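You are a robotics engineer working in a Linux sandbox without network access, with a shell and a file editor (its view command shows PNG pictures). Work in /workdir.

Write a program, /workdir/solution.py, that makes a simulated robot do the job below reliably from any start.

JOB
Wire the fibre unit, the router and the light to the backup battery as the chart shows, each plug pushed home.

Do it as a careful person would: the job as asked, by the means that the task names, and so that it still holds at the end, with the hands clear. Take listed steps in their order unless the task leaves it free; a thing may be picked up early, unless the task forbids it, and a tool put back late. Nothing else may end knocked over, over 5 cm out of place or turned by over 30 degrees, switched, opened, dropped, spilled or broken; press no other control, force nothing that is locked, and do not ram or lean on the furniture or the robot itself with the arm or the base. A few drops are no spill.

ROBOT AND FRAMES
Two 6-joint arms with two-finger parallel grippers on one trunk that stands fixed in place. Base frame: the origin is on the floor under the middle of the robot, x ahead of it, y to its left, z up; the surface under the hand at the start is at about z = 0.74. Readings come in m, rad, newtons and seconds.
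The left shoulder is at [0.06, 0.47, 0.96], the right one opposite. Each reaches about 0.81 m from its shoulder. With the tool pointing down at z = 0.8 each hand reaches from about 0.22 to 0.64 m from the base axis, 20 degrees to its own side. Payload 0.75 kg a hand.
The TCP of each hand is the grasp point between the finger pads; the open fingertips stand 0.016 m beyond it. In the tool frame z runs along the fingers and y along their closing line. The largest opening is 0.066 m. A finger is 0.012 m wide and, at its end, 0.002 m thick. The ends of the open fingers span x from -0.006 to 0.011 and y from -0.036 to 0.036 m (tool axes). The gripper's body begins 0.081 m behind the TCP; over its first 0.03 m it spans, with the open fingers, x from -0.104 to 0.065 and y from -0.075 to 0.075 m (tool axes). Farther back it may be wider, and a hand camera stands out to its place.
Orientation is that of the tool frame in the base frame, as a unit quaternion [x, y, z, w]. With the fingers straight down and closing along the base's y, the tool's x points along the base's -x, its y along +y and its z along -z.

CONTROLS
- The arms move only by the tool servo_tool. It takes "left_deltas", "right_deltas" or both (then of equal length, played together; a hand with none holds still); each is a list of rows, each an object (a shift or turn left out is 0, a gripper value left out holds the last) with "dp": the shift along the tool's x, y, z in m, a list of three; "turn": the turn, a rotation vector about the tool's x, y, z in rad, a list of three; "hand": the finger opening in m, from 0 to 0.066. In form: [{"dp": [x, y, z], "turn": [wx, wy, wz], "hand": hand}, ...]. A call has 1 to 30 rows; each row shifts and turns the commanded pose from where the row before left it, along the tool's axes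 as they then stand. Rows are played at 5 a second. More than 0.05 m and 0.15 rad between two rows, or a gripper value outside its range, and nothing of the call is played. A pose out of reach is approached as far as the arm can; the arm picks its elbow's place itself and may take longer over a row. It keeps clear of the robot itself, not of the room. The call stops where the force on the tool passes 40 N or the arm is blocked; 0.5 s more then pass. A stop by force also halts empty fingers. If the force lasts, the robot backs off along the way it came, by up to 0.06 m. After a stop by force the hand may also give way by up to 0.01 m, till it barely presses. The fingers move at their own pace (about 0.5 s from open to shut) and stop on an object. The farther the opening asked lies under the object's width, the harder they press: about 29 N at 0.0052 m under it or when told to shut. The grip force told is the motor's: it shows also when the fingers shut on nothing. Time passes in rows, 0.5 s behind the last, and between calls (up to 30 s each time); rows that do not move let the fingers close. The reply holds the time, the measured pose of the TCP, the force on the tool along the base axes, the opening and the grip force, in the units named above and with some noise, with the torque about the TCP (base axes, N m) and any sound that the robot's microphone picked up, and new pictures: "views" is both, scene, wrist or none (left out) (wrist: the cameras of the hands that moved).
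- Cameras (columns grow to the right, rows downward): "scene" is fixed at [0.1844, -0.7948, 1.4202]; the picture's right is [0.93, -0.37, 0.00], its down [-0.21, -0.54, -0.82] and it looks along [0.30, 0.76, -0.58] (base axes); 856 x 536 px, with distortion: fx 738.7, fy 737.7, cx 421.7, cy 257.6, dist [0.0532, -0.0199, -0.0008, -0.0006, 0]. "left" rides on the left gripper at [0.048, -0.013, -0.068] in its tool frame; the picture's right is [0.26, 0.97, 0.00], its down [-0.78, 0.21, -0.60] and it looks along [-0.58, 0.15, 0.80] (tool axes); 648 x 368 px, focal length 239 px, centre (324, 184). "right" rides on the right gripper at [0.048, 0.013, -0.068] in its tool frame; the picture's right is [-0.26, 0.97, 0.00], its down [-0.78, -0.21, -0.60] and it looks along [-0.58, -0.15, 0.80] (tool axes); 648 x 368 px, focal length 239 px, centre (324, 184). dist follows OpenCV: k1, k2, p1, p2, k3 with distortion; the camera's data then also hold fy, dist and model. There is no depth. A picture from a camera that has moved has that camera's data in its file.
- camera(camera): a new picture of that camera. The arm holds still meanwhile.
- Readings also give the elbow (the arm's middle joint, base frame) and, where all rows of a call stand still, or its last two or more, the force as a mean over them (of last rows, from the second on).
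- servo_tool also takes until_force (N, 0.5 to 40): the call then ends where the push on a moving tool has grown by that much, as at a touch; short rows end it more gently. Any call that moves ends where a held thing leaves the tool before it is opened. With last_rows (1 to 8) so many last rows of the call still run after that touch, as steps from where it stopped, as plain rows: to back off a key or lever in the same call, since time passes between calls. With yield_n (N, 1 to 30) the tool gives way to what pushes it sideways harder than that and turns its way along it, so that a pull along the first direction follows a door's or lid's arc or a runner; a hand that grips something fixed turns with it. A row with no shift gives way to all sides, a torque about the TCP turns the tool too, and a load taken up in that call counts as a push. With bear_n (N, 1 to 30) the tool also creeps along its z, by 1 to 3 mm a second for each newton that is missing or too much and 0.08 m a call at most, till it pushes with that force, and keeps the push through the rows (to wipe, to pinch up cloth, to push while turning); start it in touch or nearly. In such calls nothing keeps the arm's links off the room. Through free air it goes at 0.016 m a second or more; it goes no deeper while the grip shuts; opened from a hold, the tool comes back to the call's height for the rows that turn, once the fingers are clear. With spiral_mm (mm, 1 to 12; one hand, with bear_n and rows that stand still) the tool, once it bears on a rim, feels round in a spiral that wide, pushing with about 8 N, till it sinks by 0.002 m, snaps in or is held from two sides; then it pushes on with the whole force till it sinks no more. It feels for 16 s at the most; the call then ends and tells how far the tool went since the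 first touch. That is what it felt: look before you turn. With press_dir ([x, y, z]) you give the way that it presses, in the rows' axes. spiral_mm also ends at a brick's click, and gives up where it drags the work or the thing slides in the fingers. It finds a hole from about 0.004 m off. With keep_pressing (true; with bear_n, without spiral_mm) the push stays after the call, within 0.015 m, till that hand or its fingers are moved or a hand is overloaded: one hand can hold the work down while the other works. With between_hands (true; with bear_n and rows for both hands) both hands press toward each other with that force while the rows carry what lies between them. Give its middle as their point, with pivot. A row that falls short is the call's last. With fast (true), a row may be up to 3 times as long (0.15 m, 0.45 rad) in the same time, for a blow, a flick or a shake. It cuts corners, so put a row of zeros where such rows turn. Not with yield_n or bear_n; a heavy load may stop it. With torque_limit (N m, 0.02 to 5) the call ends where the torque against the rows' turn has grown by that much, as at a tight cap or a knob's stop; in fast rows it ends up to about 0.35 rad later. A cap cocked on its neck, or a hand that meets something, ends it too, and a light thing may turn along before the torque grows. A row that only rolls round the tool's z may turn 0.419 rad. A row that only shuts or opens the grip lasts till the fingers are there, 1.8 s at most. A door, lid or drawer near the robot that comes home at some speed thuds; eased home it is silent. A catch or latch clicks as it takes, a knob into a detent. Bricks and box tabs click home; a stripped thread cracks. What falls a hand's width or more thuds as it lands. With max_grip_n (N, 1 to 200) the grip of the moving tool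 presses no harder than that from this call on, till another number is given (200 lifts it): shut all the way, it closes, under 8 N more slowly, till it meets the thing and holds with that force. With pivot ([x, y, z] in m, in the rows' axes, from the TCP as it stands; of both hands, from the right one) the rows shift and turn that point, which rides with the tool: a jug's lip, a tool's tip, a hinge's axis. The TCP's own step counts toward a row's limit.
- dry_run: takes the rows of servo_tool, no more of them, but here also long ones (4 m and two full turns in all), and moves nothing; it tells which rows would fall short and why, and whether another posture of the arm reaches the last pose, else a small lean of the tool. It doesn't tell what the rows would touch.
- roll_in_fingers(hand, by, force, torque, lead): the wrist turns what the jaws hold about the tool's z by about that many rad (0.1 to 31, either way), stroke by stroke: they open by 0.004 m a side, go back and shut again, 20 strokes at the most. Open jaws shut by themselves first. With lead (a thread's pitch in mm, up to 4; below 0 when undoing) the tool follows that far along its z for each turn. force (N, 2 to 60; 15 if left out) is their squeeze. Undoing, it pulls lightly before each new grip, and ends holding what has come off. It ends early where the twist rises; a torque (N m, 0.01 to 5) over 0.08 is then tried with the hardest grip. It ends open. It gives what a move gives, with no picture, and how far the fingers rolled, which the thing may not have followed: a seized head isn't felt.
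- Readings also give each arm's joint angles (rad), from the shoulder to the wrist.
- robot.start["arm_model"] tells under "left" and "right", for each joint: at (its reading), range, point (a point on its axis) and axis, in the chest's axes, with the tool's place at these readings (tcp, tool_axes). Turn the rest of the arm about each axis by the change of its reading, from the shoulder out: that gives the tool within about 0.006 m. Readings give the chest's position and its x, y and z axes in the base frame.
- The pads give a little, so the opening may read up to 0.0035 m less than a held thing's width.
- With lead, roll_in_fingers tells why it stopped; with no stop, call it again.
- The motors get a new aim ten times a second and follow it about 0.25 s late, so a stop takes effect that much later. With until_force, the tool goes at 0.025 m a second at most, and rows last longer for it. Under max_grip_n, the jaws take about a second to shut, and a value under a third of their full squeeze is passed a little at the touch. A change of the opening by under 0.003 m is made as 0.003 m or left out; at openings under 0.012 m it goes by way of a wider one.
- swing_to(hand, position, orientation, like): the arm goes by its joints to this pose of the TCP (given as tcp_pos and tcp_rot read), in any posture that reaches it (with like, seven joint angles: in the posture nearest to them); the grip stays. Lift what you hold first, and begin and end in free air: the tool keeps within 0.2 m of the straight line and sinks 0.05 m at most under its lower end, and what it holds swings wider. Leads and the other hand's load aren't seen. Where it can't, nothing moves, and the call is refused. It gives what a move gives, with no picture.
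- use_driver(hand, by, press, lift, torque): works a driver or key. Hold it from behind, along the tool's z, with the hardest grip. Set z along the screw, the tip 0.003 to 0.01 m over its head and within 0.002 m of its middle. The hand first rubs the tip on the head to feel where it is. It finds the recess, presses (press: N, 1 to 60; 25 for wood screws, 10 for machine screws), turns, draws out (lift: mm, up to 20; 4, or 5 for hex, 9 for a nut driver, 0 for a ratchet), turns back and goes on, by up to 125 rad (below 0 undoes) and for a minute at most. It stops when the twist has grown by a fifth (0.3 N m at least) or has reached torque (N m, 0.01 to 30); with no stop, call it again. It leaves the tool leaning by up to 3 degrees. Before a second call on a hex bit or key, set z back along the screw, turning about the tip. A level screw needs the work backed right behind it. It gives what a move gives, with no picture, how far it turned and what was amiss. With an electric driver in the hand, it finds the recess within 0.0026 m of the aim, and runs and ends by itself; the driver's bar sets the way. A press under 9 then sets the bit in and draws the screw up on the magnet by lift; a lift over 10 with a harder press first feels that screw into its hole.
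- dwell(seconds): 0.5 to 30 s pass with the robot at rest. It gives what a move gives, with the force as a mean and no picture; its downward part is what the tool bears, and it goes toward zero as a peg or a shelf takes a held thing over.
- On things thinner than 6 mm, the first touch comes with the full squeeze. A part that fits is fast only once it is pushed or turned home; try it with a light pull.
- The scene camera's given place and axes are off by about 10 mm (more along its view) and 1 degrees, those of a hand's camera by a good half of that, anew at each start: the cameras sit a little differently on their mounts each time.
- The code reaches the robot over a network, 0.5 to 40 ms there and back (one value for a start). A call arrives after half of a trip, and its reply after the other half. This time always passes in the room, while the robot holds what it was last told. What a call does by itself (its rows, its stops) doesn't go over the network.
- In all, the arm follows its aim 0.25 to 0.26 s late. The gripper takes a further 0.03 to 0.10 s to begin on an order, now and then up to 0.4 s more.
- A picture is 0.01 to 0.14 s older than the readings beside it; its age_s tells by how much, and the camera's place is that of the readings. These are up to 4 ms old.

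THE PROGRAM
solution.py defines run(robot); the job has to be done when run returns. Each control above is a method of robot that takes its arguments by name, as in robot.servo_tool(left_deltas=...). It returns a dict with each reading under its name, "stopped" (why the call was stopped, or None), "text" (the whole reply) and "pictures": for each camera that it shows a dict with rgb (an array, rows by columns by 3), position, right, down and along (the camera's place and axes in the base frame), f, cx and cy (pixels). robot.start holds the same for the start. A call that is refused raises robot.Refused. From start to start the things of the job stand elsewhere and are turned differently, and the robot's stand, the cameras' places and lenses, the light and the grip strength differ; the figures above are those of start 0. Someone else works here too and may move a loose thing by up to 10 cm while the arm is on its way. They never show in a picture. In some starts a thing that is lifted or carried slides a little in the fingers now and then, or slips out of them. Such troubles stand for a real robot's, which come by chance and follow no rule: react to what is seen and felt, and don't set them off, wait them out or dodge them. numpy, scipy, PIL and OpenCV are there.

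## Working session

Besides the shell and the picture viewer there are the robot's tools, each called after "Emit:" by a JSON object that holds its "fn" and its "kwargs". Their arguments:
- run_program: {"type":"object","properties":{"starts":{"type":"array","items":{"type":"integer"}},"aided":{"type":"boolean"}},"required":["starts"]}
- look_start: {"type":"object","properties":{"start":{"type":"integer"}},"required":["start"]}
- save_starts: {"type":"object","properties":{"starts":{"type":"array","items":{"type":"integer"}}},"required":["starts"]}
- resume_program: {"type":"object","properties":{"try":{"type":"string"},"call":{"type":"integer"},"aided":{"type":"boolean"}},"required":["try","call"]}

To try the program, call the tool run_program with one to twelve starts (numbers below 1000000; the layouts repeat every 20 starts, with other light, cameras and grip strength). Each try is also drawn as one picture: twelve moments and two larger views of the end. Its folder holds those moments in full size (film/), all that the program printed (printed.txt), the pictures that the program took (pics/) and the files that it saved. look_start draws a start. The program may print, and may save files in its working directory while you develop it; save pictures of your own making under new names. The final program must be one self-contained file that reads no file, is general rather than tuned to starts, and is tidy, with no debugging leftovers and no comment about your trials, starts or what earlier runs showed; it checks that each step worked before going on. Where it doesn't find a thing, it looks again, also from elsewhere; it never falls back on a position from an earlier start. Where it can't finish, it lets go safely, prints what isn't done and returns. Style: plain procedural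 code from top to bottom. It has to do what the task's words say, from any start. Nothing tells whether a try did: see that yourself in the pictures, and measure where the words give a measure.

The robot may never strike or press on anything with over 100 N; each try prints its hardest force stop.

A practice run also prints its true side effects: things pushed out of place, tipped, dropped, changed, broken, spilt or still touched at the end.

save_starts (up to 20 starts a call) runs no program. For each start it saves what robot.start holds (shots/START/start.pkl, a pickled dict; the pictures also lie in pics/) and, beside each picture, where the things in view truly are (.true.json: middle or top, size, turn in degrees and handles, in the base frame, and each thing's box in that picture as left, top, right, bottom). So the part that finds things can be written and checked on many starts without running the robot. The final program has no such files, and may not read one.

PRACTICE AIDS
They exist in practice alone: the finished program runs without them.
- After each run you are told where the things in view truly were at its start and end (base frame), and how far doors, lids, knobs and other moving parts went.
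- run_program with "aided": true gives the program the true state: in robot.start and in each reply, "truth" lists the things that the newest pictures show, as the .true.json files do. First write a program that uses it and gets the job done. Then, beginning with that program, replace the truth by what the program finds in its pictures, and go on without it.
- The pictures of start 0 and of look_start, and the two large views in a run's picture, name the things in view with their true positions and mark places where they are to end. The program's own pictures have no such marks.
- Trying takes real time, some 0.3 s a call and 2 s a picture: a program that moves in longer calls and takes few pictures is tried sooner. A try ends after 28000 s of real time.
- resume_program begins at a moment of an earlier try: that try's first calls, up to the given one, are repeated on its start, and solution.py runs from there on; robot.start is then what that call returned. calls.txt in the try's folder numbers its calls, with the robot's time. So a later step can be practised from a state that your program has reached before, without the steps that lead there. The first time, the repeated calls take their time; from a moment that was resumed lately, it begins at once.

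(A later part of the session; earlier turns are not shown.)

```bash
cd /workdir/dev && cat v_plug.py v_arm.py v_see.py
```

```text
# A plug's frame lies in the middle of its body's front: x the way it goes in, z up.
BODY_LENGTH, BODY_HEIGHT, BOOT_LENGTH, CABLE_RADIUS = 0.028, 0.013, 0.0115, 0.00225
PLUGS = {  # width of the body; length, width and height of the tip; colour step at its outline against wood
    'red': (0.013, 0.010, 0.0052, 0.0052, (0.6, -1, -0.1)),
    'black': (0.013, 0.010, 0.0052, 0.0052, (-1, -1, -0.5)),
    'white': (0.017, 0.009, 0.0123, 0.0046, (-0.5, 0, 1)),
    'blue': (0.016, 0.012, 0.012, 0.0077, (-1, -0.2, 0.9))}
LENGTHS = {'red': 0.54, 'black': 0.32, 'white': 0.32, 'blue': 0.3}  # from one body's front to the other's
ENDS = {lead: [name for name in SOCKETS if SOCKETS[name][1] == lead] for lead in PLUGS}  # left socket, right socket
PLUG_MIDDLE = (-0.014, 0, 0)


def plug_parts(lead):
    """Body, tip, boot and the first bit of cable."""
    width, length, across, up, _ = PLUGS[lead]
    back = -BODY_LENGTH - BOOT_LENGTH
    tip = box((-0.003, length), (-across / 2, across / 2), (-up / 2, up / 2), 0.0005)
    if lead in ROUND:
        tip = np.r_[disc(0, across / 2), disc(length, across / 2)], 0.0
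    return [box((-BODY_LENGTH, 0), (-width / 2, width / 2), (-BODY_HEIGHT / 2, BODY_HEIGHT / 2), 0.0017), tip,
            (np.r_[disc(-BODY_LENGTH, 0.0043), disc(back, 0.0026)], 0.0),
            (np.r_[disc(back, CABLE_RADIUS), disc(back - 0.012, CABLE_RADIUS)], 0.0)]


PLUG_PARTS = {lead: plug_parts(lead) for lead in PLUGS}


def socket_pose(name, gap=0.0, roll=0.0):
    return frame((-gap, SOCKETS[name][0], SOCKET_HEIGHT), (roll, 0, 0))


def plugged_parts(filled):
    """The plugs in the filled sockets, in the row's frame."""
    return [(carry(socket_pose(name, 0, step['seat_roll']), corners), radius)
            for name, step in filled.items() for corners, radius in PLUG_PARTS[step['lead']]]


def plug_outline(eye, lead):
    body, tip, boot, cable = PLUG_PARTS[lead]
    step = PLUGS[lead][4]
    rows = outline(eye, body, 0.012, step, 1.0, [tip, boot] if eye[0] > 0 else [boot])
    mirroring = (np.abs(rows[:, 4]) > 0.93) & (rows[:, 2] < -0.004)  # a side seen at a slant takes the table's colour
    rows = np.vstack([rows[~mirroring], outline(eye, tip, 0.012, (0, 0, 0), 0.5, [body]),
                      outline(eye, boot, 0.012, step, 0.7, [body, cable])])
    rows[:, :3] -= 0.0002 * rows[:, 3:6]  # rounded edges show a little inside the true outline
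    return rows


SHADES = {  # brightness and two hues (see tones) against the wood round about, and how much they vary
    'wood': ((-0.1, 0.02, 0.01), (0.17, 0.11, 0.08)),
    'red': ((-0.4, 1.1, -0.26), (0.35, 0.38, 0.2)),
    'black': ((-0.8, -0.2, -0.3), (0.25, 0.16, 0.17)),
    'white': ((0.2, -0.3, -0.31), (0.2, 0.12, 0.09)),
    'blue': ((-0.3, -1.0, -0.95), (0.35, 0.3, 0.25))}


def lead_colours(rgb):
    """How much each pixel has each lead's colour, from 0 to 1."""
    image = tones(rgb)
    small = image[::4, ::4]
    wooden = (np.abs(small[..., 1:] - (0.4, 0.37)) < (0.3, 0.2)).all(2) & (small[..., 0] > 4.4)
    wood = np.median(small[wooden], 0) if wooden.any() else tones(WOOD)
    weight = np.float32(wooden & (np.abs(small - wood) < (0.6, 0.2, 0.14)).all(2))[..., None]
    near = cv2.GaussianBlur(np.dstack([(small - wood) * weight, weight]), (0, 0), 6)
    image = image - wood - cv2.resize(near[..., :3] / (near[..., 3:] + 0.01), image.shape[1::-1])
    misfit = np.array([np.square((image - np.float32(mean)) / np.float32(spread)).sum(2) for mean, spread in SHADES.values()])
    odds = np.exp(-0.35 * (misfit - misfit.min(0)))
    colours = dict(zip(SHADES, odds / odds.sum(0)))
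    apart = 1 - cv2.dilate(colours['blue'], np.ones((5, 5))) * (np.abs(image[..., 0] + 0.25) < 0.33)  # blue blurred into wood is grey
    return dict(red=colours['red'], black=colours['black'] * apart, white=colours['white'] * apart, blue=colours['blue'])


# ---------------------------------------------------------------- the arms
# The joints' readings are off by fixed amounts. Each arm keeps a belief of those, of the row's place in the
# base frame and of a small local error, and every picture of the row corrects it. All goals are true poses
# of the tool in the row's frame.
JOINTS = [0, 1, 3, 4, 5, 6]
ROW, OFFSETS, LOCAL = slice(0, 4), slice(4, 10), slice(10, 16)
FIRST_BELIEF = np.r_[0.55, 0.0, 0.74, np.zeros(13)]
FIRST_DOUBT = np.r_[0.06, 0.06, 0.004, 0.02, 0.015, 0.015, 0.015, 0.04, 0.04, 0.05, [0.0012] * 3, [0.006] * 3]
PLAY = np.array([0.004, 0.016, 0.007, 0.003, 0.003, 0.003])  # how far friction lets each joint trail its aim
STIFFNESS = np.array([125, 265, 330, 70, 150, 20])  # N m per rad
WIDE = 0.066


def new_arm(robot, hand, filled):
    start = robot.start
    model = start['arm_model'][hand]
    chest = frame(start['chest position'], np.transpose(start['chest axes']))
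    arm = dict(robot=robot, hand=hand, side=1 if hand == 'left' else -1,
               at=np.array(model['at'])[JOINTS], limits=np.array(model['range'])[JOINTS],
               points=carry(chest, model['point'])[JOINTS], axes=unit(np.array(model['axis'])[JOINTS]) @ chest[:3, :3].T,
               tool=chest @ frame(model['tcp'], np.transpose(model['tool_axes'])),
               belief=FIRST_BELIEF.copy(), doubt=np.diag(FIRST_DOUBT ** 2), play=PLAY.copy(), lean=np.zeros(6),
               heard='', held=None, way_back=[], filled=filled)
    take_readings(arm, start)
    picture = start['pictures'][hand]
    camera = frame(picture['position'], np.transpose([picture['right'], picture['down'], picture['along']]))
    arm.update(aim=arm['joints'], looked_from=tool_pose(arm), mount=inv(camera) @ forward(arm, arm['joints'])[0])
    return arm


def forward(arm, joints):
    """The tool's pose in the base frame at these joint angles, and its derivative."""
    turn, shift, axes, points = np.eye(3), np.zeros(3), [], []
    for axis, point, angle in zip(arm['axes'], arm['points'], joints - arm['at']):
        axes.append(turn @ axis)
        points.append(turn @ point + shift)
        turn = turn @ cv2.Rodrigues(axis * angle)[0]
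        shift = points[-1] - turn @ point
    pose = np.r_[np.c_[turn, shift], [[0, 0, 0, 1]]] @ arm['tool']
    return pose, np.c_[np.cross(axes, pose[:3, 3] - points), axes].T


def inverse(arm, pose, joints):
    """The joint angles near the given ones that put the tool at a pose in the base frame, or None."""
    for _ in range(25):
        now, slope = forward(arm, joints)
        miss = np.r_[pose[:3, 3] - now[:3, 3], cv2.Rodrigues(pose[:3, :3] @ now[:3, :3].T)[0].ravel()]
        if np.abs(miss).max() < 2e-5:
            return joints
        step = np.linalg.solve(slope.T @ slope + 1e-6 * np.eye(6), slope.T @ miss)
        joints = np.clip(joints + step / max(1, np.abs(step).max() / 0.4), *arm['limits'].T)
    return None


def take_readings(arm, reply):
    hand = arm['hand']
    joints = np.array(reply[hand + '_joint angles'])[JOINTS]
    pose, slope = forward(arm, joints)
    miss = np.r_[reply[hand + '_tcp_pos'] - pose[:3, 3], 0, 0, 0]
    arm['joints'] = joints + np.linalg.solve(slope.T @ slope + 1e-4 * np.eye(6), slope.T @ miss)
    arm['width'] = reply[hand + '_grip_width']
    arm['force'] = np.array(reply[hand + '_contact_force'])


def row_pose(belief):
    return frame(belief[:3], (0, 0, belief[3]))


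def tool_pose(arm, belief=None):
    belief = arm['belief'] if belief is None else belief
    return inv(row_pose(belief)) @ forward(arm, arm['joints'] + belief[OFFSETS])[0] @ twist(belief[LOCAL])


def joints_for(arm, pose, near):
    """The readings at which the tool truly stands at a pose, or None."""
    belief = arm['belief']
    joints = inverse(arm, row_pose(belief) @ pose @ inv(twist(belief[LOCAL])), near + belief[OFFSETS])
    return None if joints is None else joints - belief[OFFSETS]


def hand_pose(position, yaw=0.0, tilt=0.0, roll=0.0):
    """The fingers pointing down, tilted toward the heading yaw and rolled about it, with the camera behind."""
    return frame(position, Rotation.from_euler('ZXY', (yaw, roll, np.pi - tilt)).as_matrix())


def shifted(pose, shift):
    return frame(shift) @ pose


def between(first, last, step, angle):
    """Poses along the straight way from one pose to another, without the first."""
    shift, turn = last[:3, 3] - first[:3, 3], untwist(inv(first) @ last)[3:]
    count = int(max(np.linalg.norm(shift) / step, np.linalg.norm(turn) / angle)) + 1
    return [shifted(first @ frame(turn=turn * t), shift * t) for t in np.arange(1, count + 1) / count]


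def through(poses, step=0.025, angle=0.1):
    return [pose for first, last in zip(poses, poses[1:]) for pose in between(first, last, step, angle)]


def servo(arm, rows, **options):
    reply = arm['robot'].servo_tool(**{arm['hand'] + '_deltas': rows}, **options)
    take_readings(arm, reply)
    arm['heard'] += str(reply.get('heard') or '')
    if reply['stopped']:
        arm.update(aim=arm['joints'], lean=np.zeros(6))
    return reply


def drive(arm, poses, grip=None, free=True, load=0.0, **options):
    """Take the tool through poses, leading each joint by its play; in free air, learn that play."""
    joints, lean, aims = arm['joints'], arm['lean'], [arm['aim']]
    goal, driven = joints, np.zeros(6, bool)
    for pose in poses:
        goal = joints_for(arm, pose, goal)
        if goal is None:
            raise Trouble('a pose is out of reach')
        moves = np.abs(goal - joints) > 0.0012
        lean = np.where(moves, np.sign(goal - joints), lean)
        joints, driven = np.where(moves, goal, joints), driven | moves
        aims.append(np.where(moves, goal + lean * arm['play'], aims[-1]) if free else goal + lean * arm['play'] + load / STIFFNESS)
    aimed = through([forward(arm, aim)[0] for aim in aims], 0.048, 0.145)
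    steps = [untwist(inv(a) @ b) for a, b in zip([forward(arm, aims[0])[0]] + aimed, aimed)]
    rows = [{'dp': step[:3].tolist(), 'turn': step[3:].tolist()} for step in steps] + [{}] * free
    if grip is not None:
        rows[0]['hand'] = grip
    arm.update(aim=aims[-1], lean=lean)
    for first in range(0, len(rows), 30):
        reply = servo(arm, rows[first:first + 30], **options)
        if reply['stopped']:
            return reply
    if free:
        short = np.clip(joints - arm['joints'], -0.03, 0.03) * driven * 0.4
        arm.update(aim=arm['aim'] - short, play=np.clip(arm['play'] + lean * short, 0.001, 0.04))
    return reply


def move(arm, *poses, step=0.025, grip=None, **options):
    """Go through free air by straight lines."""
    reply = drive(arm, through([tool_pose(arm), *poses], step), grip, **options)
    if reply['stopped']:
        raise Trouble(reply['stopped'])


def set_grip(arm, width):
    servo(arm, [{'hand': width}, {}])


# ---------------------------------------------------------------- looking

def silhouette(view, pose, parts, margin=2):
    mask = np.zeros(view['rgb'].shape[:2], np.uint8)
    for corners, radius in parts:
        points = carry(pose, corners)
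        ahead, behind = points[points[:, 2] > 0.004], points[points[:, 2] <= 0.004]
        if not len(ahead):
            continue
        points = np.vstack([ahead] + [ahead + (far - ahead) * (0.004 - ahead[:, 2:]) / (far[2] - ahead[:, 2:]) for far in behind])
        hull = cv2.convexHull(np.round(points[:, :2] / points[:, 2:] * view['f'] + view['centre']).astype(np.int32))
        cv2.fillConvexPoly(mask, hull, 1)
        cv2.polylines(mask, [hull], True, 1, int(2 * (margin + radius * view['f'] / max(ahead[:, 2].mean(), 0.05))) + 1)
    return mask > 0


def look(arm, hidden=()):
    """A picture of the hand's camera; clear marks what neither the fingers nor the hidden parts cover."""
    picture = servo(arm, [{}], views='wrist')['pictures'][arm['hand']]
    view = dict(rgb=cv2.GaussianBlur(picture['rgb'].astype(np.float32), (0, 0), 0.6), f=picture['f'],
                centre=np.array([picture['cx'], picture['cy']]) - 0.5)
    view['inside'] = np.pad(np.ones(np.subtract(view['rgb'].shape[:2], 4), np.float32), 2)
    view['clear'] = view['inside'] * ~silhouette(view, arm['mount'], finger_parts(arm['width']) + list(hidden))
    view['colours'] = lead_colours(view['rgb'])
    return view


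def camera_pose(arm, belief=None):
    """The row's frame as the hand's camera sees it."""
    return arm['mount'] @ inv(tool_pose(arm, belief))


def find_mount(arm):
    """Find how the camera sits on the hand from the fingers' outline at two openings."""
    given, eye = arm['mount'], inv(arm['mount'])[:3, 3]
    shots = []
    for width in (0.022, 0.05):
        set_grip(arm, width)
        view = look(arm)
        shots.append((dict(view, clear=view['inside']), arm['width'], cv2.GaussianBlur(tones(view['rgb'])[..., 0], (0, 0), 1.5)))

    def score(poses):
        total = 0
        for view, width, brightness in shots:
            rows = finger_outline(eye, width)
            outer, inner = (sample(brightness, project(view, carry(poses, rows[:, :3] + gap * rows[:, 3:6]))) for gap in (0.0015, -0.0015))
            total = total + np.clip(outer - inner, -1, 1).mean(1) / len(shots)
        return total

    spread = np.array([0.005] * 3 + [0.008] * 3)
    pose = search_pose(score, given, spread, eye, rounds=14, count=300)
    prior, doubt, shares = given, np.diag(spread ** 2), []
    for view, width, _ in shots:
        fit = fit_outline(view, prior, doubt, lambda seen_from: finger_outline(seen_from, width), (4, 3, 2, 1.5, 1, 1), pose, eye)
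        pose = prior = fit['pose']
        doubt = np.linalg.inv(np.linalg.inv(doubt) + fit['information'])
        shares.append(fit['share'])
    if min(shares) > 0.6:
        arm['mount'] = pose
    return min(shares) > 0.6


def find_row(arm, view):
    """Seek the row all over the table, without a belief of where it stands."""
    places = np.array(list(itertools.product(np.arange(0.44, 0.68, 0.008), np.arange(-0.16, 0.161, 0.008))))
    arm['belief'] = FIRST_BELIEF.copy()
    shifts = inv(tool_pose(arm)) @ twist(np.c_[places - FIRST_BELIEF[:2], np.zeros((len(places), 4))])
    likeness = row_likeness(view, camera_pose(arm))
    scores = np.max([likeness(arm['mount'] @ frame(turn=(0, 0, roll)) @ shifts) for roll in (-0.08, 0, 0.08)], 0)
    for _ in range(4):
        place = places[scores.argmax()]
        scores[np.linalg.norm(places - place, axis=1) < 0.03] = -1
        arm.update(belief=np.r_[place, FIRST_BELIEF[2:]], doubt=np.diag(np.r_[0.015, 0.015, FIRST_DOUBT[2:]] ** 2))
        if sight_row(arm, view, 0.88):
            return True
    return False


def sight_row(arm, view, least_share=0.6):
    """Correct the arm's belief by the devices in a picture; tells whether they were recognised."""
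    moved = untwist(inv(arm['looked_from']) @ tool_pose(arm))
    keep = np.ones(16)
    keep[LOCAL] = np.exp(-0.08 - np.linalg.norm(moved[:3]) / 0.25 - np.linalg.norm(moved[3:]) / 1.5)
    belief = arm['belief'] * keep
    doubt = arm['doubt'] * np.outer(keep, keep) + np.diag((1 - keep ** 2) * FIRST_DOUBT ** 2)
    prior, pivot = camera_pose(arm, belief), tool_pose(arm, belief)[:3, 3]
    view = dict(view, clear=view['clear'] * ~silhouette(view, prior, plugged_parts(arm['filled']), 3))

    def change(pose):
        return untwist(frame(-pivot) @ inv(prior) @ pose @ frame(pivot))

    slope = np.transpose([change(camera_pose(arm, belief + 1e-5 * step)) / 1e-5 for step in np.eye(16)])
    spread = slope @ doubt @ slope.T
    fit = fit_outline(view, prior, spread, row_outline, (4, 3, 2, 1.5, 1, 1), None, pivot)
    for attempt in range(4):
        if fit['share'] > least_share / 3 + 0.62 or fit['amount'] < 15:
            break
        start = search_pose(row_likeness(view, prior), prior, spread * 2, pivot, seed=attempt) if attempt % 2 == 0 else fit['pose']
        reaches = (10, 8, 6, 4, 3, 2, 1.5, 1, 1)[2 * (attempt % 2 == 0):]
        fit = max(fit, fit_outline(view, prior, spread, row_outline, reaches, start, pivot), key=lambda f: f['share'])
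    recognised = fit['share'] > least_share and fit['amount'] > 15
    if recognised:
        belief = belief + doubt @ slope.T @ np.linalg.solve(spread, change(fit['pose']))
        gain = doubt @ slope.T @ fit['information'] @ np.linalg.inv(np.eye(6) + spread @ fit['information'])
        doubt = doubt - gain @ slope @ doubt
    arm.update(belief=belief, doubt=(doubt + doubt.T) / 2)
    arm['looked_from'] = tool_pose(arm)
    return recognised


def fit_plug(view, lead, prior, spread, hiders=()):
    """Fit a plug's pose in the camera's frame; hiders are parts, in that frame, that may cover it."""
    def in_sight(pose, points):
        return ~np.any([np.zeros(len(points), bool)] + [covered(np.zeros(3), part, carry(pose, points), 0.008) for part in hiders], 0)

    def outlines(eye):
        rows = plug_outline(eye, lead)
        return rows[in_sight(start, rows[:, :3])]

    likeness = cv2.GaussianBlur(view['colours'][lead], (0, 0), 1.2) * view['clear']
    body, _, boot, _ = PLUG_PARTS[lead]
    rows = outline(inv(prior)[:3, 3], body, 0.01, behind=[boot])
    inner = np.r_[rows[:, :3] - 0.002 * rows[:, 3:6], [(x, 0, 0) for x in np.linspace(-0.042, -0.004, 20)]]
    outer = rows[:, :3] + 0.002 * rows[:, 3:6]
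    inner, outer = inner[in_sight(prior, inner)], outer[in_sight(prior, outer)]

    def score(poses):
        return sample(likeness, project(view, carry(poses, inner))).mean(1) - sample(likeness, project(view, carry(poses, outer))).mean(1)

    start = search_pose(score, prior, spread, PLUG_MIDDLE)
    fits = [fit_outline(view, prior, spread, outlines, (4, 3, 2, 1.5, 1, 1), pose, PLUG_MIDDLE) for pose in (start, prior)]
    fits = [dict(fit, likeness=score(fit['pose'][None])[0]) for fit in fits]
    return max(fits, key=lambda fit: fit['share'] + fit['likeness'])


def sight_plug(arm, view, lead, guess, spread):
    """Fit a plug near a guessed pose in the row's frame."""
    camera = camera_pose(arm)
    fit = fit_plug(view, lead, camera @ guess, spread)
    return dict(fit, pose=inv(camera) @ fit['pose'])


def sight_held(arm, view, lead, held):
    """Fit the plug between the fingers, in the tool's frame; if it isn't found as it was, it may have slid."""
    eye = inv(arm['mount'])[:3, 3]
    fingers = [(carry(arm['mount'], corners), 0.0) for corners, _ in finger_parts(arm['width'])[:2]
               if lead == 'black' or corners[0, 1] * eye[1] > 0]
    still, slid = (fit_plug(dict(view, clear=view['inside']), lead, arm['mount'] @ held, spread, fingers)
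                   for spread in ((0.002, 0.0004, 0.002, 0.01, 0.04, 0.012), (0.005, 0.0004, 0.005, 0.015, 0.2, 0.02)))
    fit = slid if slid['share'] + slid['likeness'] > still['share'] + still['likeness'] + 0.15 else still
    return dict(fit, pose=inv(arm['mount']) @ fit['pose'])


TABLE = np.stack(np.meshgrid(np.arange(-0.3, 0.08, 0.002), np.arange(-0.58, 0.58, 0.002), 0.008, indexing='ij'), -1)[:, :, 0]
PLACES = TABLE.reshape(-1, 3)[:, :2]
PATCH = np.array([(x, y, 0) for x in range(-52, 30) for y in range(-26, 27)]) / 1000
ON_PLUG = np.array([(x, y, 0) for x in (-4, -10, -16, -22) for y in (-3, 3)] + [(x, 0, 0) for x in range(-50, -28, 4)]) / 1000
OFF_PLUG = np.array([(x, 0, 0) for x in (13, 17, 21)] + [(x, side * y, 0) for x, y in ((-7, 16), (-20, 16), (-40, 10), (-46, 10)) for side in (-1, 1)]) / 1000


def look_at_table(arm):
    """A picture in which the devices, and the plugs in their sockets, are blanked out."""
    view = look(arm)
    sight_row(arm, view)
    camera = camera_pose(arm)
    return dict(view, camera=camera, clear=view['clear'] * ~silhouette(view, camera, DEVICE_PARTS + TALL_PARTS + plugged_parts(arm['filled'])))


def overlap(view, lead, pose):
    """How well a plug's shape at a pose in the camera's frame agrees with its colour; what is hidden counts against it."""
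    body, tip, boot, cable = PLUG_PARTS[lead]
    eye = inv(pose)[:3, 3]
    pixels = project(view, carry(pose, PATCH))
    seen = sample(view['clear'], pixels)
    colour = sample(view['colours'][lead], pixels) * seen
    millimetre = 0.001 / np.linalg.norm(eye)
    shape = covered(eye, body, PATCH) | covered(eye, boot, PATCH)
    around = np.any([covered(eye, part, PATCH, 6 * millimetre) for part in (body, tip, boot)], 0) & (PATCH[:, 0] > -0.04)
    around &= ~np.any([covered(eye, part, PATCH, millimetre) for part in (body, tip, boot, cable)], 0)
    return colour[shape].sum() / (shape.sum() + (colour + 0.4 * (1 - seen))[around].sum() + 1)


def find_plugs(view, lead):
    """The plugs of a lead that a picture shows lying on the table."""
    camera = view['camera']
    eye = inv(camera)[:3, 3]
    colour = view['colours'][lead] * view['clear']
    near = np.linalg.norm(TABLE - eye, axis=2) < min(0.45, 2.2 * eye[2])
    flat = sample(colour, project(view, carry(camera, TABLE))) * near
    blobs = cv2.blur(flat, (6, 6)) - cv2.blur(flat, (21, 21))
    tries = np.array([(x, y, 0, 0, 0, yaw) for yaw in np.radians(np.arange(0, 360, 10))
                      for x in np.arange(-0.008, 0.009, 0.002) for y in np.arange(-0.008, 0.009, 0.002)])
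    plugs = []
    while blobs.max() > 0.5 and len(plugs) < 4:
        place = TABLE[np.unravel_index(blobs.argmax(), blobs.shape)]
        blobs[np.linalg.norm(TABLE - place, axis=2) < 0.03] = 0
        poses = camera @ frame((*place[:2], BODY_HEIGHT / 2)) @ twist(tries) @ inv(frame(PLUG_MIDDLE))
        on, off = (sample(colour, project(view, carry(poses, points))).mean(1) for points in (ON_PLUG, OFF_PLUG))
        match = on - off
        best = match.argmax()
        reverse = np.where(np.cos(tries[:, 5] - tries[best, 5]) < 0, match, -1).argmax()
        fits = [dict(fit_plug(view, lead, poses[k], (0.003, 0.003, 0.002, 0.05, 0.05, 0.12)), outline=match[k])
                for k in (best, reverse) if match[k] > match[best] - 0.15 and overlap(view, lead, poses[k]) > 0.4]
        for fit in fits:
            fit.update(lead=lead, overlap=overlap(view, lead, fit['pose']), pose=inv(camera) @ fit['pose'])
            fit['merit'] = fit['overlap'] * np.sqrt(fit['share'] * max(fit['outline'], 0))
        plugs += sorted(fits, key=lambda fit: -fit['merit'])[:1]
    return [plug for plug in plugs if plug['merit'] > 0.45]


def colours_at(views, points):
    """How much each point has each lead's colour in the picture that shows it best, and whether any shows it."""
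    colours, nearest = np.zeros((len(PLUGS),) + points.shape[:-1]), np.full(points.shape[:-1], np.inf)
    for view in views:
        seen_at = carry(view['camera'], points)
        pixels = project(view, seen_at)
        distance = np.where(sample(view['clear'], pixels) > 0.99, np.linalg.norm(seen_at, axis=-1), np.inf)
        colours = np.where(distance < nearest, [sample(view['colours'][lead], pixels) for lead in PLUGS], colours)
        nearest = np.minimum(nearest, distance)
    return dict(zip(PLUGS, colours)), np.isfinite(nearest)


def clutter(views, points, but):
    """How much each point is taken by leads other than the one named, from 0 to 1."""
    colours, seen = colours_at(views, points)
    return np.where(seen, np.max([colours[lead] for lead in PLUGS if lead != but], 0), 0.3)


def cable_paths(colours, seen, lead, start):
    """From one cell of the table to all others along a lead's colour: the toll of the way, and each cell's forerunner."""
    cells = np.arange(seen.size).reshape(seen.shape)
    steps = ((0, 1), (1, 0), (1, 1), (1, -1))
    first = np.tile(cells[:-1, 1:-1].ravel(), len(steps))
    second = np.concatenate([np.roll(cells, np.negative(step), (0, 1))[:-1, 1:-1].ravel() for step in steps])
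    toll = np.where(seen, 1 + 25 * (1 - np.max(list(colours.values()), 0)) + 6 * (1 - colours[lead]), 8).ravel() / 2
    tolls = np.linalg.norm(PLACES[first] - PLACES[second], axis=1) * (toll[first] + toll[second])
    return dijkstra(csr_matrix((tolls, (first, second)), (seen.size, seen.size)), False, start, True)


def trace_cable(colours, seen, lead, plugs):
    """A lead's line from its left end to its right, given none, one or both of its plugs."""
    cells = [np.linalg.norm(PLACES - carry(plug, (-0.035, 0, 0))[:2], axis=1).argmin() for plug in plugs]
    start = cells[0] if cells else cv2.blur(colours[lead] * (np.abs(TABLE[..., 0] + 0.13) < 0.11), (3, 15)).argmax()
    while True:
        tolls, before = cable_paths(colours, seen, lead, start)
        if len(cells) == 2:
            break
        away = np.linalg.norm(PLACES - PLACES[start], axis=1)
        cells.append(np.where((away < LENGTHS[lead] - 0.035) & (colours[lead].ravel() > 0.5), away - 0.15 * tolls, -np.inf).argmax())
        start = cells[0]
    path = [cells[1]]
    while before[path[-1]] >= 0:
        path.append(before[path[-1]])
    fronts = [plug[None, :2, 3] for plug in plugs] + [np.zeros((0, 2))] * 2
    return np.r_[fronts[0], resample(PLACES[path[::-1]], len(path) // 6 + 2), fronts[1]], path
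```

```bash
cd /workdir/dev && cat v_plan.py v_lead.py
```

```text
# ---------------------------------------------------------------- planning
CARRY_HEIGHT = 0.06
BESIDE_PLUG = np.array([(x, side * y, -3) for x in range(-28, -3, 4) for y in (10, 13, 16) for side in (-1, 1)]) / 1000
UNDER_FINGERS = np.array([(x, side * y, -3) for x in range(-25, -4, 2) for y in range(2, 10) for side in (-1, 1)]) / 1000  # from the body's side
OBSTACLES = np.array([(corners.min(0) - radius, corners.max(0) + radius) for corners, radius in DEVICE_PARTS + TALL_PARTS]
                     + [((0.11, -0.6, 0), (0.4, 0.3, 0.3))])  # the last one stands for the chart
HAND_BODY = np.r_[[(x, y, z) for x in np.linspace(-0.104, 0.065, 10) for y in np.linspace(-0.075, 0.075, 9) for z in (-0.081, -0.111)],
                  [(x, y, z) for x, z in ((0.035, -0.076), (0.048, -0.064), (0.066, -0.056)) for y in (-0.035, 0, 0.035)]]


def heading(pose):
    return np.arctan2(pose[1, 0], pose[0, 0])


def level(pose, height=None):
    return frame((*pose[:2, 3], pose[2, 3] if height is None else height), (0, 0, heading(pose)))


def opening(lead):
    return PLUGS[lead][0] + 0.012


def grasp(lead, tilt, roll=0.0, lift=0.0):
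    """The tool's pose in the frame of a plug on the table, with the fingers' ends just clear of the table."""
    tool = hand_pose((0, 0, 0), 0, tilt)
    front, middle, rear = carry(tool, [(x, 0, 0.016) for x in (-0.006, 0.0025, 0.011)])
    height = -0.0057 - min(front[2], rear[2]) + opening(lead) / 2 * abs(np.sin(roll)) + lift
    return frame(turn=(roll, 0, 0)) @ shifted(tool, (-0.015 - middle[0] - (middle[2] + height) * np.tan(tilt), 0, height))


def backed(pose, distance):
    return pose @ frame((0, 0, -distance))


def is_clear(arm, poses, width, spare=0.003):
    """Whether the hand keeps off the devices and the plugs in them, and its body off the table, at all these poses."""
    plugs = [carry(socket_pose(name), ((-0.04, -0.008, -0.007), (0, 0.008, 0.007))) for name in arm['filled']]
    obstacles = np.array([*OBSTACLES, *plugs])
    wedges = [corners for corners, _ in finger_parts(width)]
    fingers = np.vstack([c[:4] + (c[4:] - c[:4]) * t for c in wedges[:2] for t in np.linspace(0, 1, 9)] + wedges[2:])
    for points, margin in ((fingers, 0.001 + spare / 1.5), (HAND_BODY, 0.004 + spare * 1.5)):
        points = carry(np.array(poses), points).reshape(-1, 1, 3)
        if ((points > obstacles[:, 0] - margin) & (points < obstacles[:, 1] + margin)).all(2).any():
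            return False
    return points[..., 2].min() > 0.015


def strain(arm, poses):
    """How near the arm comes to its limits on the way through these poses; infinite where it can't go."""
    joints, worst = arm['at'], 0.0
    for pose in through([hand_pose(poses[0][:3, 3], 0, 0.2)] * 2 + list(poses), 0.15, 0.5):
        joints = joints_for(arm, pose, joints)
        if joints is None:
            return np.inf
        room = min(np.min(joints - arm['limits'][:, 0]), np.min(arm['limits'][:, 1] - joints))
        worst = max(worst, (0.3 - room) / 0.2, (1.15 - joints[2]) / 0.45, (0.45 - joints[4]) / 0.3)
    return worst ** 2 if worst < 1 else np.inf


def approach(plug, hold):
    """The tool's way down onto a plug."""
    tool = plug @ hold
    first = backed(tool, 0.07) @ frame((0.015, 0, 0))
    return [shifted(first, (0, 0, 0.16 - first[2, 3])), first, backed(tool, 0.03), tool]


def carry_route(plug, goal):
    """The poses of a plug on its way from where it lies to above a goal."""
    lifted = shifted(plug, (0, 0, CARRY_HEIGHT - plug[2, 3]))
    toward = np.clip(goal[1, 3] - plug[1, 3], -0.03, 0.03)
    return [lifted, shifted(lifted, (min(0, -0.1 - plug[0, 3]), toward, 0)), shifted(goal, (0, 0, CARRY_HEIGHT - goal[2, 3]))]


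def move_cost(arm, lead, plug, tilt, roll, stops):
    """The strain of picking a plug up in this way and taking it through stops; infinite where that can't be done."""
    down = approach(plug, grasp(lead, tilt, roll))
    held = inv(grasp(lead, tilt))
    way = [down[-1]] + [pose @ inv(held) for pose in carry_route(down[-1] @ held, stops[0]) + stops]
    if not (is_clear(arm, through(down), opening(lead)) and is_clear(arm, through(way, 0.03, 0.2), PLUGS[lead][0]) and is_clear(arm, way[-1:], opening(lead))):
        return np.inf
    return strain(arm, down + way[1:])


def plan_insertion(arms, plug, name, grasp_rolls=(0, -0.15, 0.15)):
    """The easiest way to take a plug straight to a socket, or None."""
    lead, best = SOCKETS[name][1], None
    for arm in arms:
        rolls = (0, 0.2, 0.4, 0.6) if lead in ROUND else (0,)
        ways = sorted((8 * (tilt - 0.47) ** 2 + 3 * abs(roll) + seat_roll, tilt, roll, -arm['side'] * seat_roll)
                      for tilt in (0.27, 0.37, 0.47, 0.57, 0.67) for roll in grasp_rolls for seat_roll in rolls)
        for cost, tilt, roll, seat_roll in ways:
            stops = [socket_pose(name, gap, seat_roll) for gap in (0.06, -0.002)]
            wrist = carry(row_pose(arm['belief']) @ stops[1] @ grasp(lead, tilt), (0, 0, -0.2))
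            if (best is None or cost < best['cost']) and np.linalg.norm(wrist - arm['points'][1]) < 0.6:
                cost += move_cost(arm, lead, plug, tilt, roll, stops)
                if cost < (best['cost'] if best else np.inf):
                    best = dict(arm=arm, tilt=tilt, roll=roll, seat_roll=seat_roll, cost=cost)
    return best


def plan_shift(arms, lead, plug, spot):
    """The easiest way to lay a plug down on another spot, or None."""
    ways = sorted((abs(tilt - 0.3) + 2 * abs(roll), tilt, roll) for tilt in (0.5, 0.3, 0.1, -0.1) for roll in (0, -0.15, 0.15, -0.3, 0.3, -0.45, 0.45))
    for cost, tilt, roll in ways:
        for arm in sorted(arms, key=lambda arm: -arm['side'] * plug[1, 3]):
            if move_cost(arm, lead, plug, tilt, roll, [spot]) < 0.7:
                return dict(arm=arm, tilt=tilt, roll=roll, cost=cost)
    return None


def plan_pull(arms, lead, hold, spot):
    """The easiest way to take a cable and drag it to a spot, from either side, or None."""
    for tilt, turn in itertools.product((0.1, 0.3), (0, np.pi)):
        plug, goal = (pose @ frame(turn=(0, 0, turn)) @ inv(frame(PLUG_MIDDLE)) for pose in (hold, spot))
        for arm in sorted(arms, key=lambda arm: -arm['side'] * plug[1, 3]):
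            if move_cost(arm, lead, plug, tilt, 0, [goal]) < 0.7:
                return dict(arm=arm, plug=plug, spot=goal, tilt=tilt, roll=0, cost=0)
    return None


# ---------------------------------------------------------------- the order of the work
# A lead that is plugged in hangs over the table before its sockets, and a loose plug beneath it can't be taken.
# So the shape that each lead would take is foreseen, and the order with the least trouble is chosen. Where need be,
# a plug is first shifted to another spot, or pulled out from under another lead by its cable.
LINK = 0.02
ON_TOP = np.array([(x, y, 6.5) for x in range(-32, -7, 2) for y in (-3, 0, 3)]) / 1000
BESIDE_HOLD = np.array([(x, y, -4) for x in range(-15, 16, 5) for y in range(-18, 19, 3)]) / 1000


def lying(point, yaw):
    return frame((*point, BODY_HEIGHT / 2), (0, 0, yaw))


def pose_on(line, k):
    """The pose of what lies at a point of a line, heading for the line's beginning."""
    return lying(line[k], np.arctan2(*(line[max(k - 1, 0)] - line[k + 1])[::-1]))


def settle(line, way, anchored=False):
    """The line of a springy cable whose beginning is led through poses, with a plug at its end that drags or is fixed."""
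    count = len(line) - 1
    angles = np.unwrap(np.arctan2(*np.diff(line, axis=0).T[::-1]))
    bends = np.diff(np.eye(count), axis=0) * np.r_[5, np.ones(count - 3), 5][:, None]
    spring, sums = bends.T @ bends, np.tril(np.ones((count, count))) * 0.973 * LINK
    friction = np.r_[np.full(count - 3, 0.1), np.full(3, 1e3 if anchored else 0.9)]
    for pose in way:
        angles[0] += (heading(pose) - angles[0]) % (2 * np.pi) - np.pi
        for _ in range(3):
            slip = pose[:2, 3] + sums @ np.c_[np.cos(angles), np.sin(angles)] - line[1:]
            drag = np.tile(friction / (np.linalg.norm(slip, axis=1) + 0.004), 2)
            slope = np.r_[sums * -np.sin(angles), sums * np.cos(angles)]
            firmness = spring + slope.T @ (drag[:, None] * slope) + 0.02 * np.eye(count)
            torque = spring @ angles + slope.T @ (drag * slip.T.ravel())
            angles[1:] -= np.clip(np.linalg.solve(firmness[1:, 1:], torque[1:]), -0.4, 0.4)
        moved = pose[:2, 3] + np.r_[[(0, 0)], sums @ np.c_[np.cos(angles), np.sin(angles)]]
        line = np.r_[moved[:-3], (line if anchored else moved)[-3:]]
    return line


def from_end(line, end):
    return line[::-1] if end else line


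def new_shape(lead, line, plugged, under=(), foreseen=True):
    """How a lead lies. plugged tells for each end whether it is in its socket, awkward how hard it is to take."""
    awkward = [np.clip(1.5 + (x + 0.035) / 0.02, 0, 1.5) + 20 * max(0, abs(y) - 0.4) for x, y in line[[0, -1]]]
    return dict(lead=lead, line=line, fine=resample(line, 4 * len(line)), plugged=plugged, under=under, foreseen=foreseen,
                awkward=awkward, risk=100 * max(0, -0.225 - line[:, 0].min()), after={}, hindered={})


def looped(lead):
    """The shape of a lead with both ends plugged in."""
    left, right = (SOCKETS[name][0] for name in ENDS[lead])
    loop = np.array([(0, left), (-0.07, left), (-0.115, (left + right) / 2), (-0.07, right), (0, right)])
    return new_shape(lead, settle(resample(loop, round(LENGTHS[lead] / LINK) + 1), [socket_pose(ENDS[lead][0])] * 3, True), (True, True))


LOOPS = {lead: looped(lead) for lead in PLUGS}


def led_to(shape, end, stops):
    """The line of a lead whose plug at one end is carried through stops."""
    line = from_end(shape['line'], end)
    way = [pose_on(line, 0), *carry_route(pose_on(line, 0), stops[0])[1:], stops[-1]]
    return from_end(settle(line, through(way, 0.06, 0.8), shape['plugged'][1 - end]), end)


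def plugged_in(shape, end):
    if shape['plugged'][1 - end]:
        return LOOPS[shape['lead']]
    if end not in shape['after']:
        line = led_to(shape, end, [socket_pose(ENDS[shape['lead']][end], gap) for gap in (0.06, 0)])
        shape['after'][end] = new_shape(shape['lead'], line, (end == 0, end == 1), shape['under'])
    return shape['after'][end]


def meets(first, last, shape):
    return cdist(np.linspace(first, last, 80), shape['fine']).min() < 0.005


def hindrance(shape, end, changed, other):
    """The trouble that another lead gives when a plug is moved: it crowds the fingers, wraps, or stops the trailing plug."""
    line, new = from_end(shape['fine'], end), from_end(changed['fine'], end)
    gaps = cdist(line[:len(line) - 20 * shape['plugged'][1 - end]], other['fine']).min(1)
    above, fixed = other['foreseen'] or other['lead'] in shape['under'], any(other['plugged'])
    blur = 0.008 if shape['foreseen'] or other['foreseen'] else 0.003
    cost = (0.8 + 1.1 * above + 1.1 * fixed) / (1 + np.exp(min((gaps[1:7].min() - 0.019) / blur, 30)))
    if above and gaps.min() < 0.005:
        return cost + 0.4 + meets(line[3], new[10], other) * (0.6 + 2 * fixed)
    return cost + 0.6 * (np.linalg.norm(new[-3] - line[-3]) > 0.015 and meets(line[-3], new[-3], other))


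def trouble_with(shape, end, shapes):
    """The trouble of taking one plug of a lead to its socket."""
    changed = plugged_in(shape, end)
    cost = shape['awkward'][end] + changed['risk']
    for other in shapes:
        if other['lead'] != shape['lead']:
            if (end, id(other)) not in shape['hindered']:
                shape['hindered'][end, id(other)] = hindrance(shape, end, changed, other)
            cost += shape['hindered'][end, id(other)]
    return cost


def outlook(shapes, changed, known):
    """The least trouble with which all loose plugs can be put in after one lead has changed its shape."""
    shapes = [changed if shape['lead'] == changed['lead'] else shape for shape in shapes]
    key = tuple(map(id, shapes))
    if key not in known:
        known[key] = min((trouble_with(shape, end, shapes) + outlook(shapes, plugged_in(shape, end), known)
                          for shape in shapes for end in (0, 1) if not shape['plugged'][end]), default=0)
    return known[key]


def seen_shape(arms, lead, plugs, views, history):
    """How a lead lies by the pictures, with its plugs (None where not seen) and the ways to take them to their sockets."""
    plugged = tuple(name in arms[0]['filled'] for name in ENDS[lead])
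    poses = [socket_pose(name) for name in ENDS[lead] if name in arms[0]['filled']] + [plug['pose'] for plug in plugs if plug['lead'] == lead]
    colours, seen = colours_at(views, TABLE * (1, 1, 0.4))
    line, path = trace_cable(colours, seen, lead, poses)
    flip = plugged[1] if any(plugged) else line[0, 1] < line[-1, 1]
    since = {step['lead'] for step in itertools.takewhile(lambda step: step['lead'] != lead, (s for s in history[::-1] if s['done']))}
    under = [other for other in PLUGS if other != lead and (other in since or colours[other].ravel()[path].max() > 0.7)]
    shape = new_shape(lead, from_end(resample(line, round(LENGTHS[lead] / LINK) + 1), flip), plugged, under, False)
    shape.update(plugs=from_end((poses + [None, None])[:2], flip), ways=[None, None], covered=[False, False])
    for end, plug in enumerate(shape['plugs']):
        if plug is not None and not plugged[end]:
            shape['ways'][end] = plan_insertion(arms, level(plug), ENDS[lead][end])
            shape['covered'][end] = clutter(views, carry(plug, ON_TOP), lead).round().mean() > 0.06
        cost = 0.4 * shape['ways'][end]['cost'] if shape['ways'][end] else 1.5
        shape['awkward'][end] = cost + 3 * (plug is None or shape['covered'][end])
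    return shape


def insertions(shape, end, shapes, views):
    if shape['ways'][end]:
        yield dict(action='insert', plug=level(shape['plugs'][end]), trouble=trouble_with(shape, end, shapes), shape=plugged_in(shape, end))


def within_reach(shape, end, point, length):
    """Whether the cable allows a point of it, so far from one end, to go to a place."""
    socket = socket_pose(ENDS[shape['lead']][1 - end], 0.05)[:2, 3]
    return not shape['plugged'][1 - end] or np.linalg.norm(point - socket) < LENGTHS[shape['lead']] - length - 0.075


def shifts(shape, end, shapes, views):
    lead, plug, outward = shape['lead'], shape['plugs'][end], 1 - 2 * end
    for x, y, yaw in itertools.product((-0.09, -0.13, -0.17, -0.21), (-0.06, 0, 0.06, 0.12, 0.18), (0.7, 1.4)) if plug is not None else ():
        spot = lying((x, SOCKETS[ENDS[lead][end]][0] + outward * y), outward * yaw)
        away = np.linalg.norm(spot[:2, 3] - plug[:2, 3])
        if away > 0.02 and within_reach(shape, end, carry(spot, (-0.04, 0, 0))[:2], 0.04):
            changed = new_shape(lead, led_to(shape, end, [spot]), shape['plugged'], shape['under'])
            cost = sum(hindrance(shape, end, changed, other) for other in shapes if other is not shape)
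            yield dict(action='shift', plug=level(plug), spot=spot, shape=changed,
                       trouble=0.7 + 2 * away + cost + 3 * shape['covered'][end] + changed['risk'])


def pulls(shape, end, shapes, views):
    lead, line = shape['lead'], from_end(shape['line'], 1 - end)
    for k in range(max(5, len(line) - 12), len(line) - 4):
        hold = pose_on(line, k)
        crowded = clutter(views, carry(hold, BESIDE_HOLD), lead).round().mean()
        for turn, distance in itertools.product((-0.8, 0, 0.8), (0.07, 0.12)):
            spot = shifted(hold, hold[:3, :3] @ (distance * np.cos(turn), distance * np.sin(turn), 0))
            if -0.23 < spot[0, 3] < -0.08 and within_reach(shape, end, spot[:2, 3], (len(line) - 1 - k) * LINK):
                dragged = np.r_[line[:k], settle(line[k:], through([hold, spot], 0.06))]
                changed = new_shape(lead, from_end(settle(dragged, [pose_on(line, 0)] * 3), 1 - end), shape['plugged'], shape['under'])
                cost = 12 * crowded + 0.4 * shape['plugged'][1 - end] * max(0, 7 - k)  # near its socket the cable hangs in the air
                yield dict(action='pull', plug=hold, spot=spot, shape=changed, trouble=1.5 + cost + changed['risk'])


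def reluctance(step, history):
    """What speaks against a step: the same was done before, or the same grip has just failed."""
    earlier = [old for old in history[::-1] if old['socket'] == step['socket']]
    failed = itertools.takewhile(lambda old: not old['done'], earlier)
    return (0.3 * sum(old['action'] == step['action'] != 'insert' for old in earlier)
            + sum(0.7 * ((old['action'] == 'pull') == (step['action'] == 'pull')) + 0.4 * (old['action'] == step['action']) for old in failed))


def next_step(arms, plugs, views, history):
    """Choose what to do next and the way to do it, or None."""
    complete = [lead for lead in PLUGS if all(name in arms[0]['filled'] for name in ENDS[lead])]
    shapes = [LOOPS[lead] if lead in complete else seen_shape(arms, lead, plugs, views, history) for lead in PLUGS]
    steps, known = [], {}
    for choices in (insertions, shifts, pulls):
        if choices is insertions or all(step['total'] > 0.8 for step in steps):
            for shape, end in itertools.product(shapes, (0, 1)):
                for step in () if shape['plugged'][end] else choices(shape, end, shapes, views):
                    step.update(lead=shape['lead'], socket=ENDS[shape['lead']][end], way=shape['ways'][end])
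                    steps.append(dict(step, total=step['trouble'] + outlook(shapes, step['shape'], known) + reluctance(step, history)))
    for step in sorted(steps, key=lambda step: step['total'])[:80]:
        if step['action'] != 'insert':
            step['way'] = (plan_shift if step['action'] == 'shift' else plan_pull)(arms, step['lead'], step['plug'], step['spot'])
        if step['way']:
            return dict(step, **step['way'])
    return None
```

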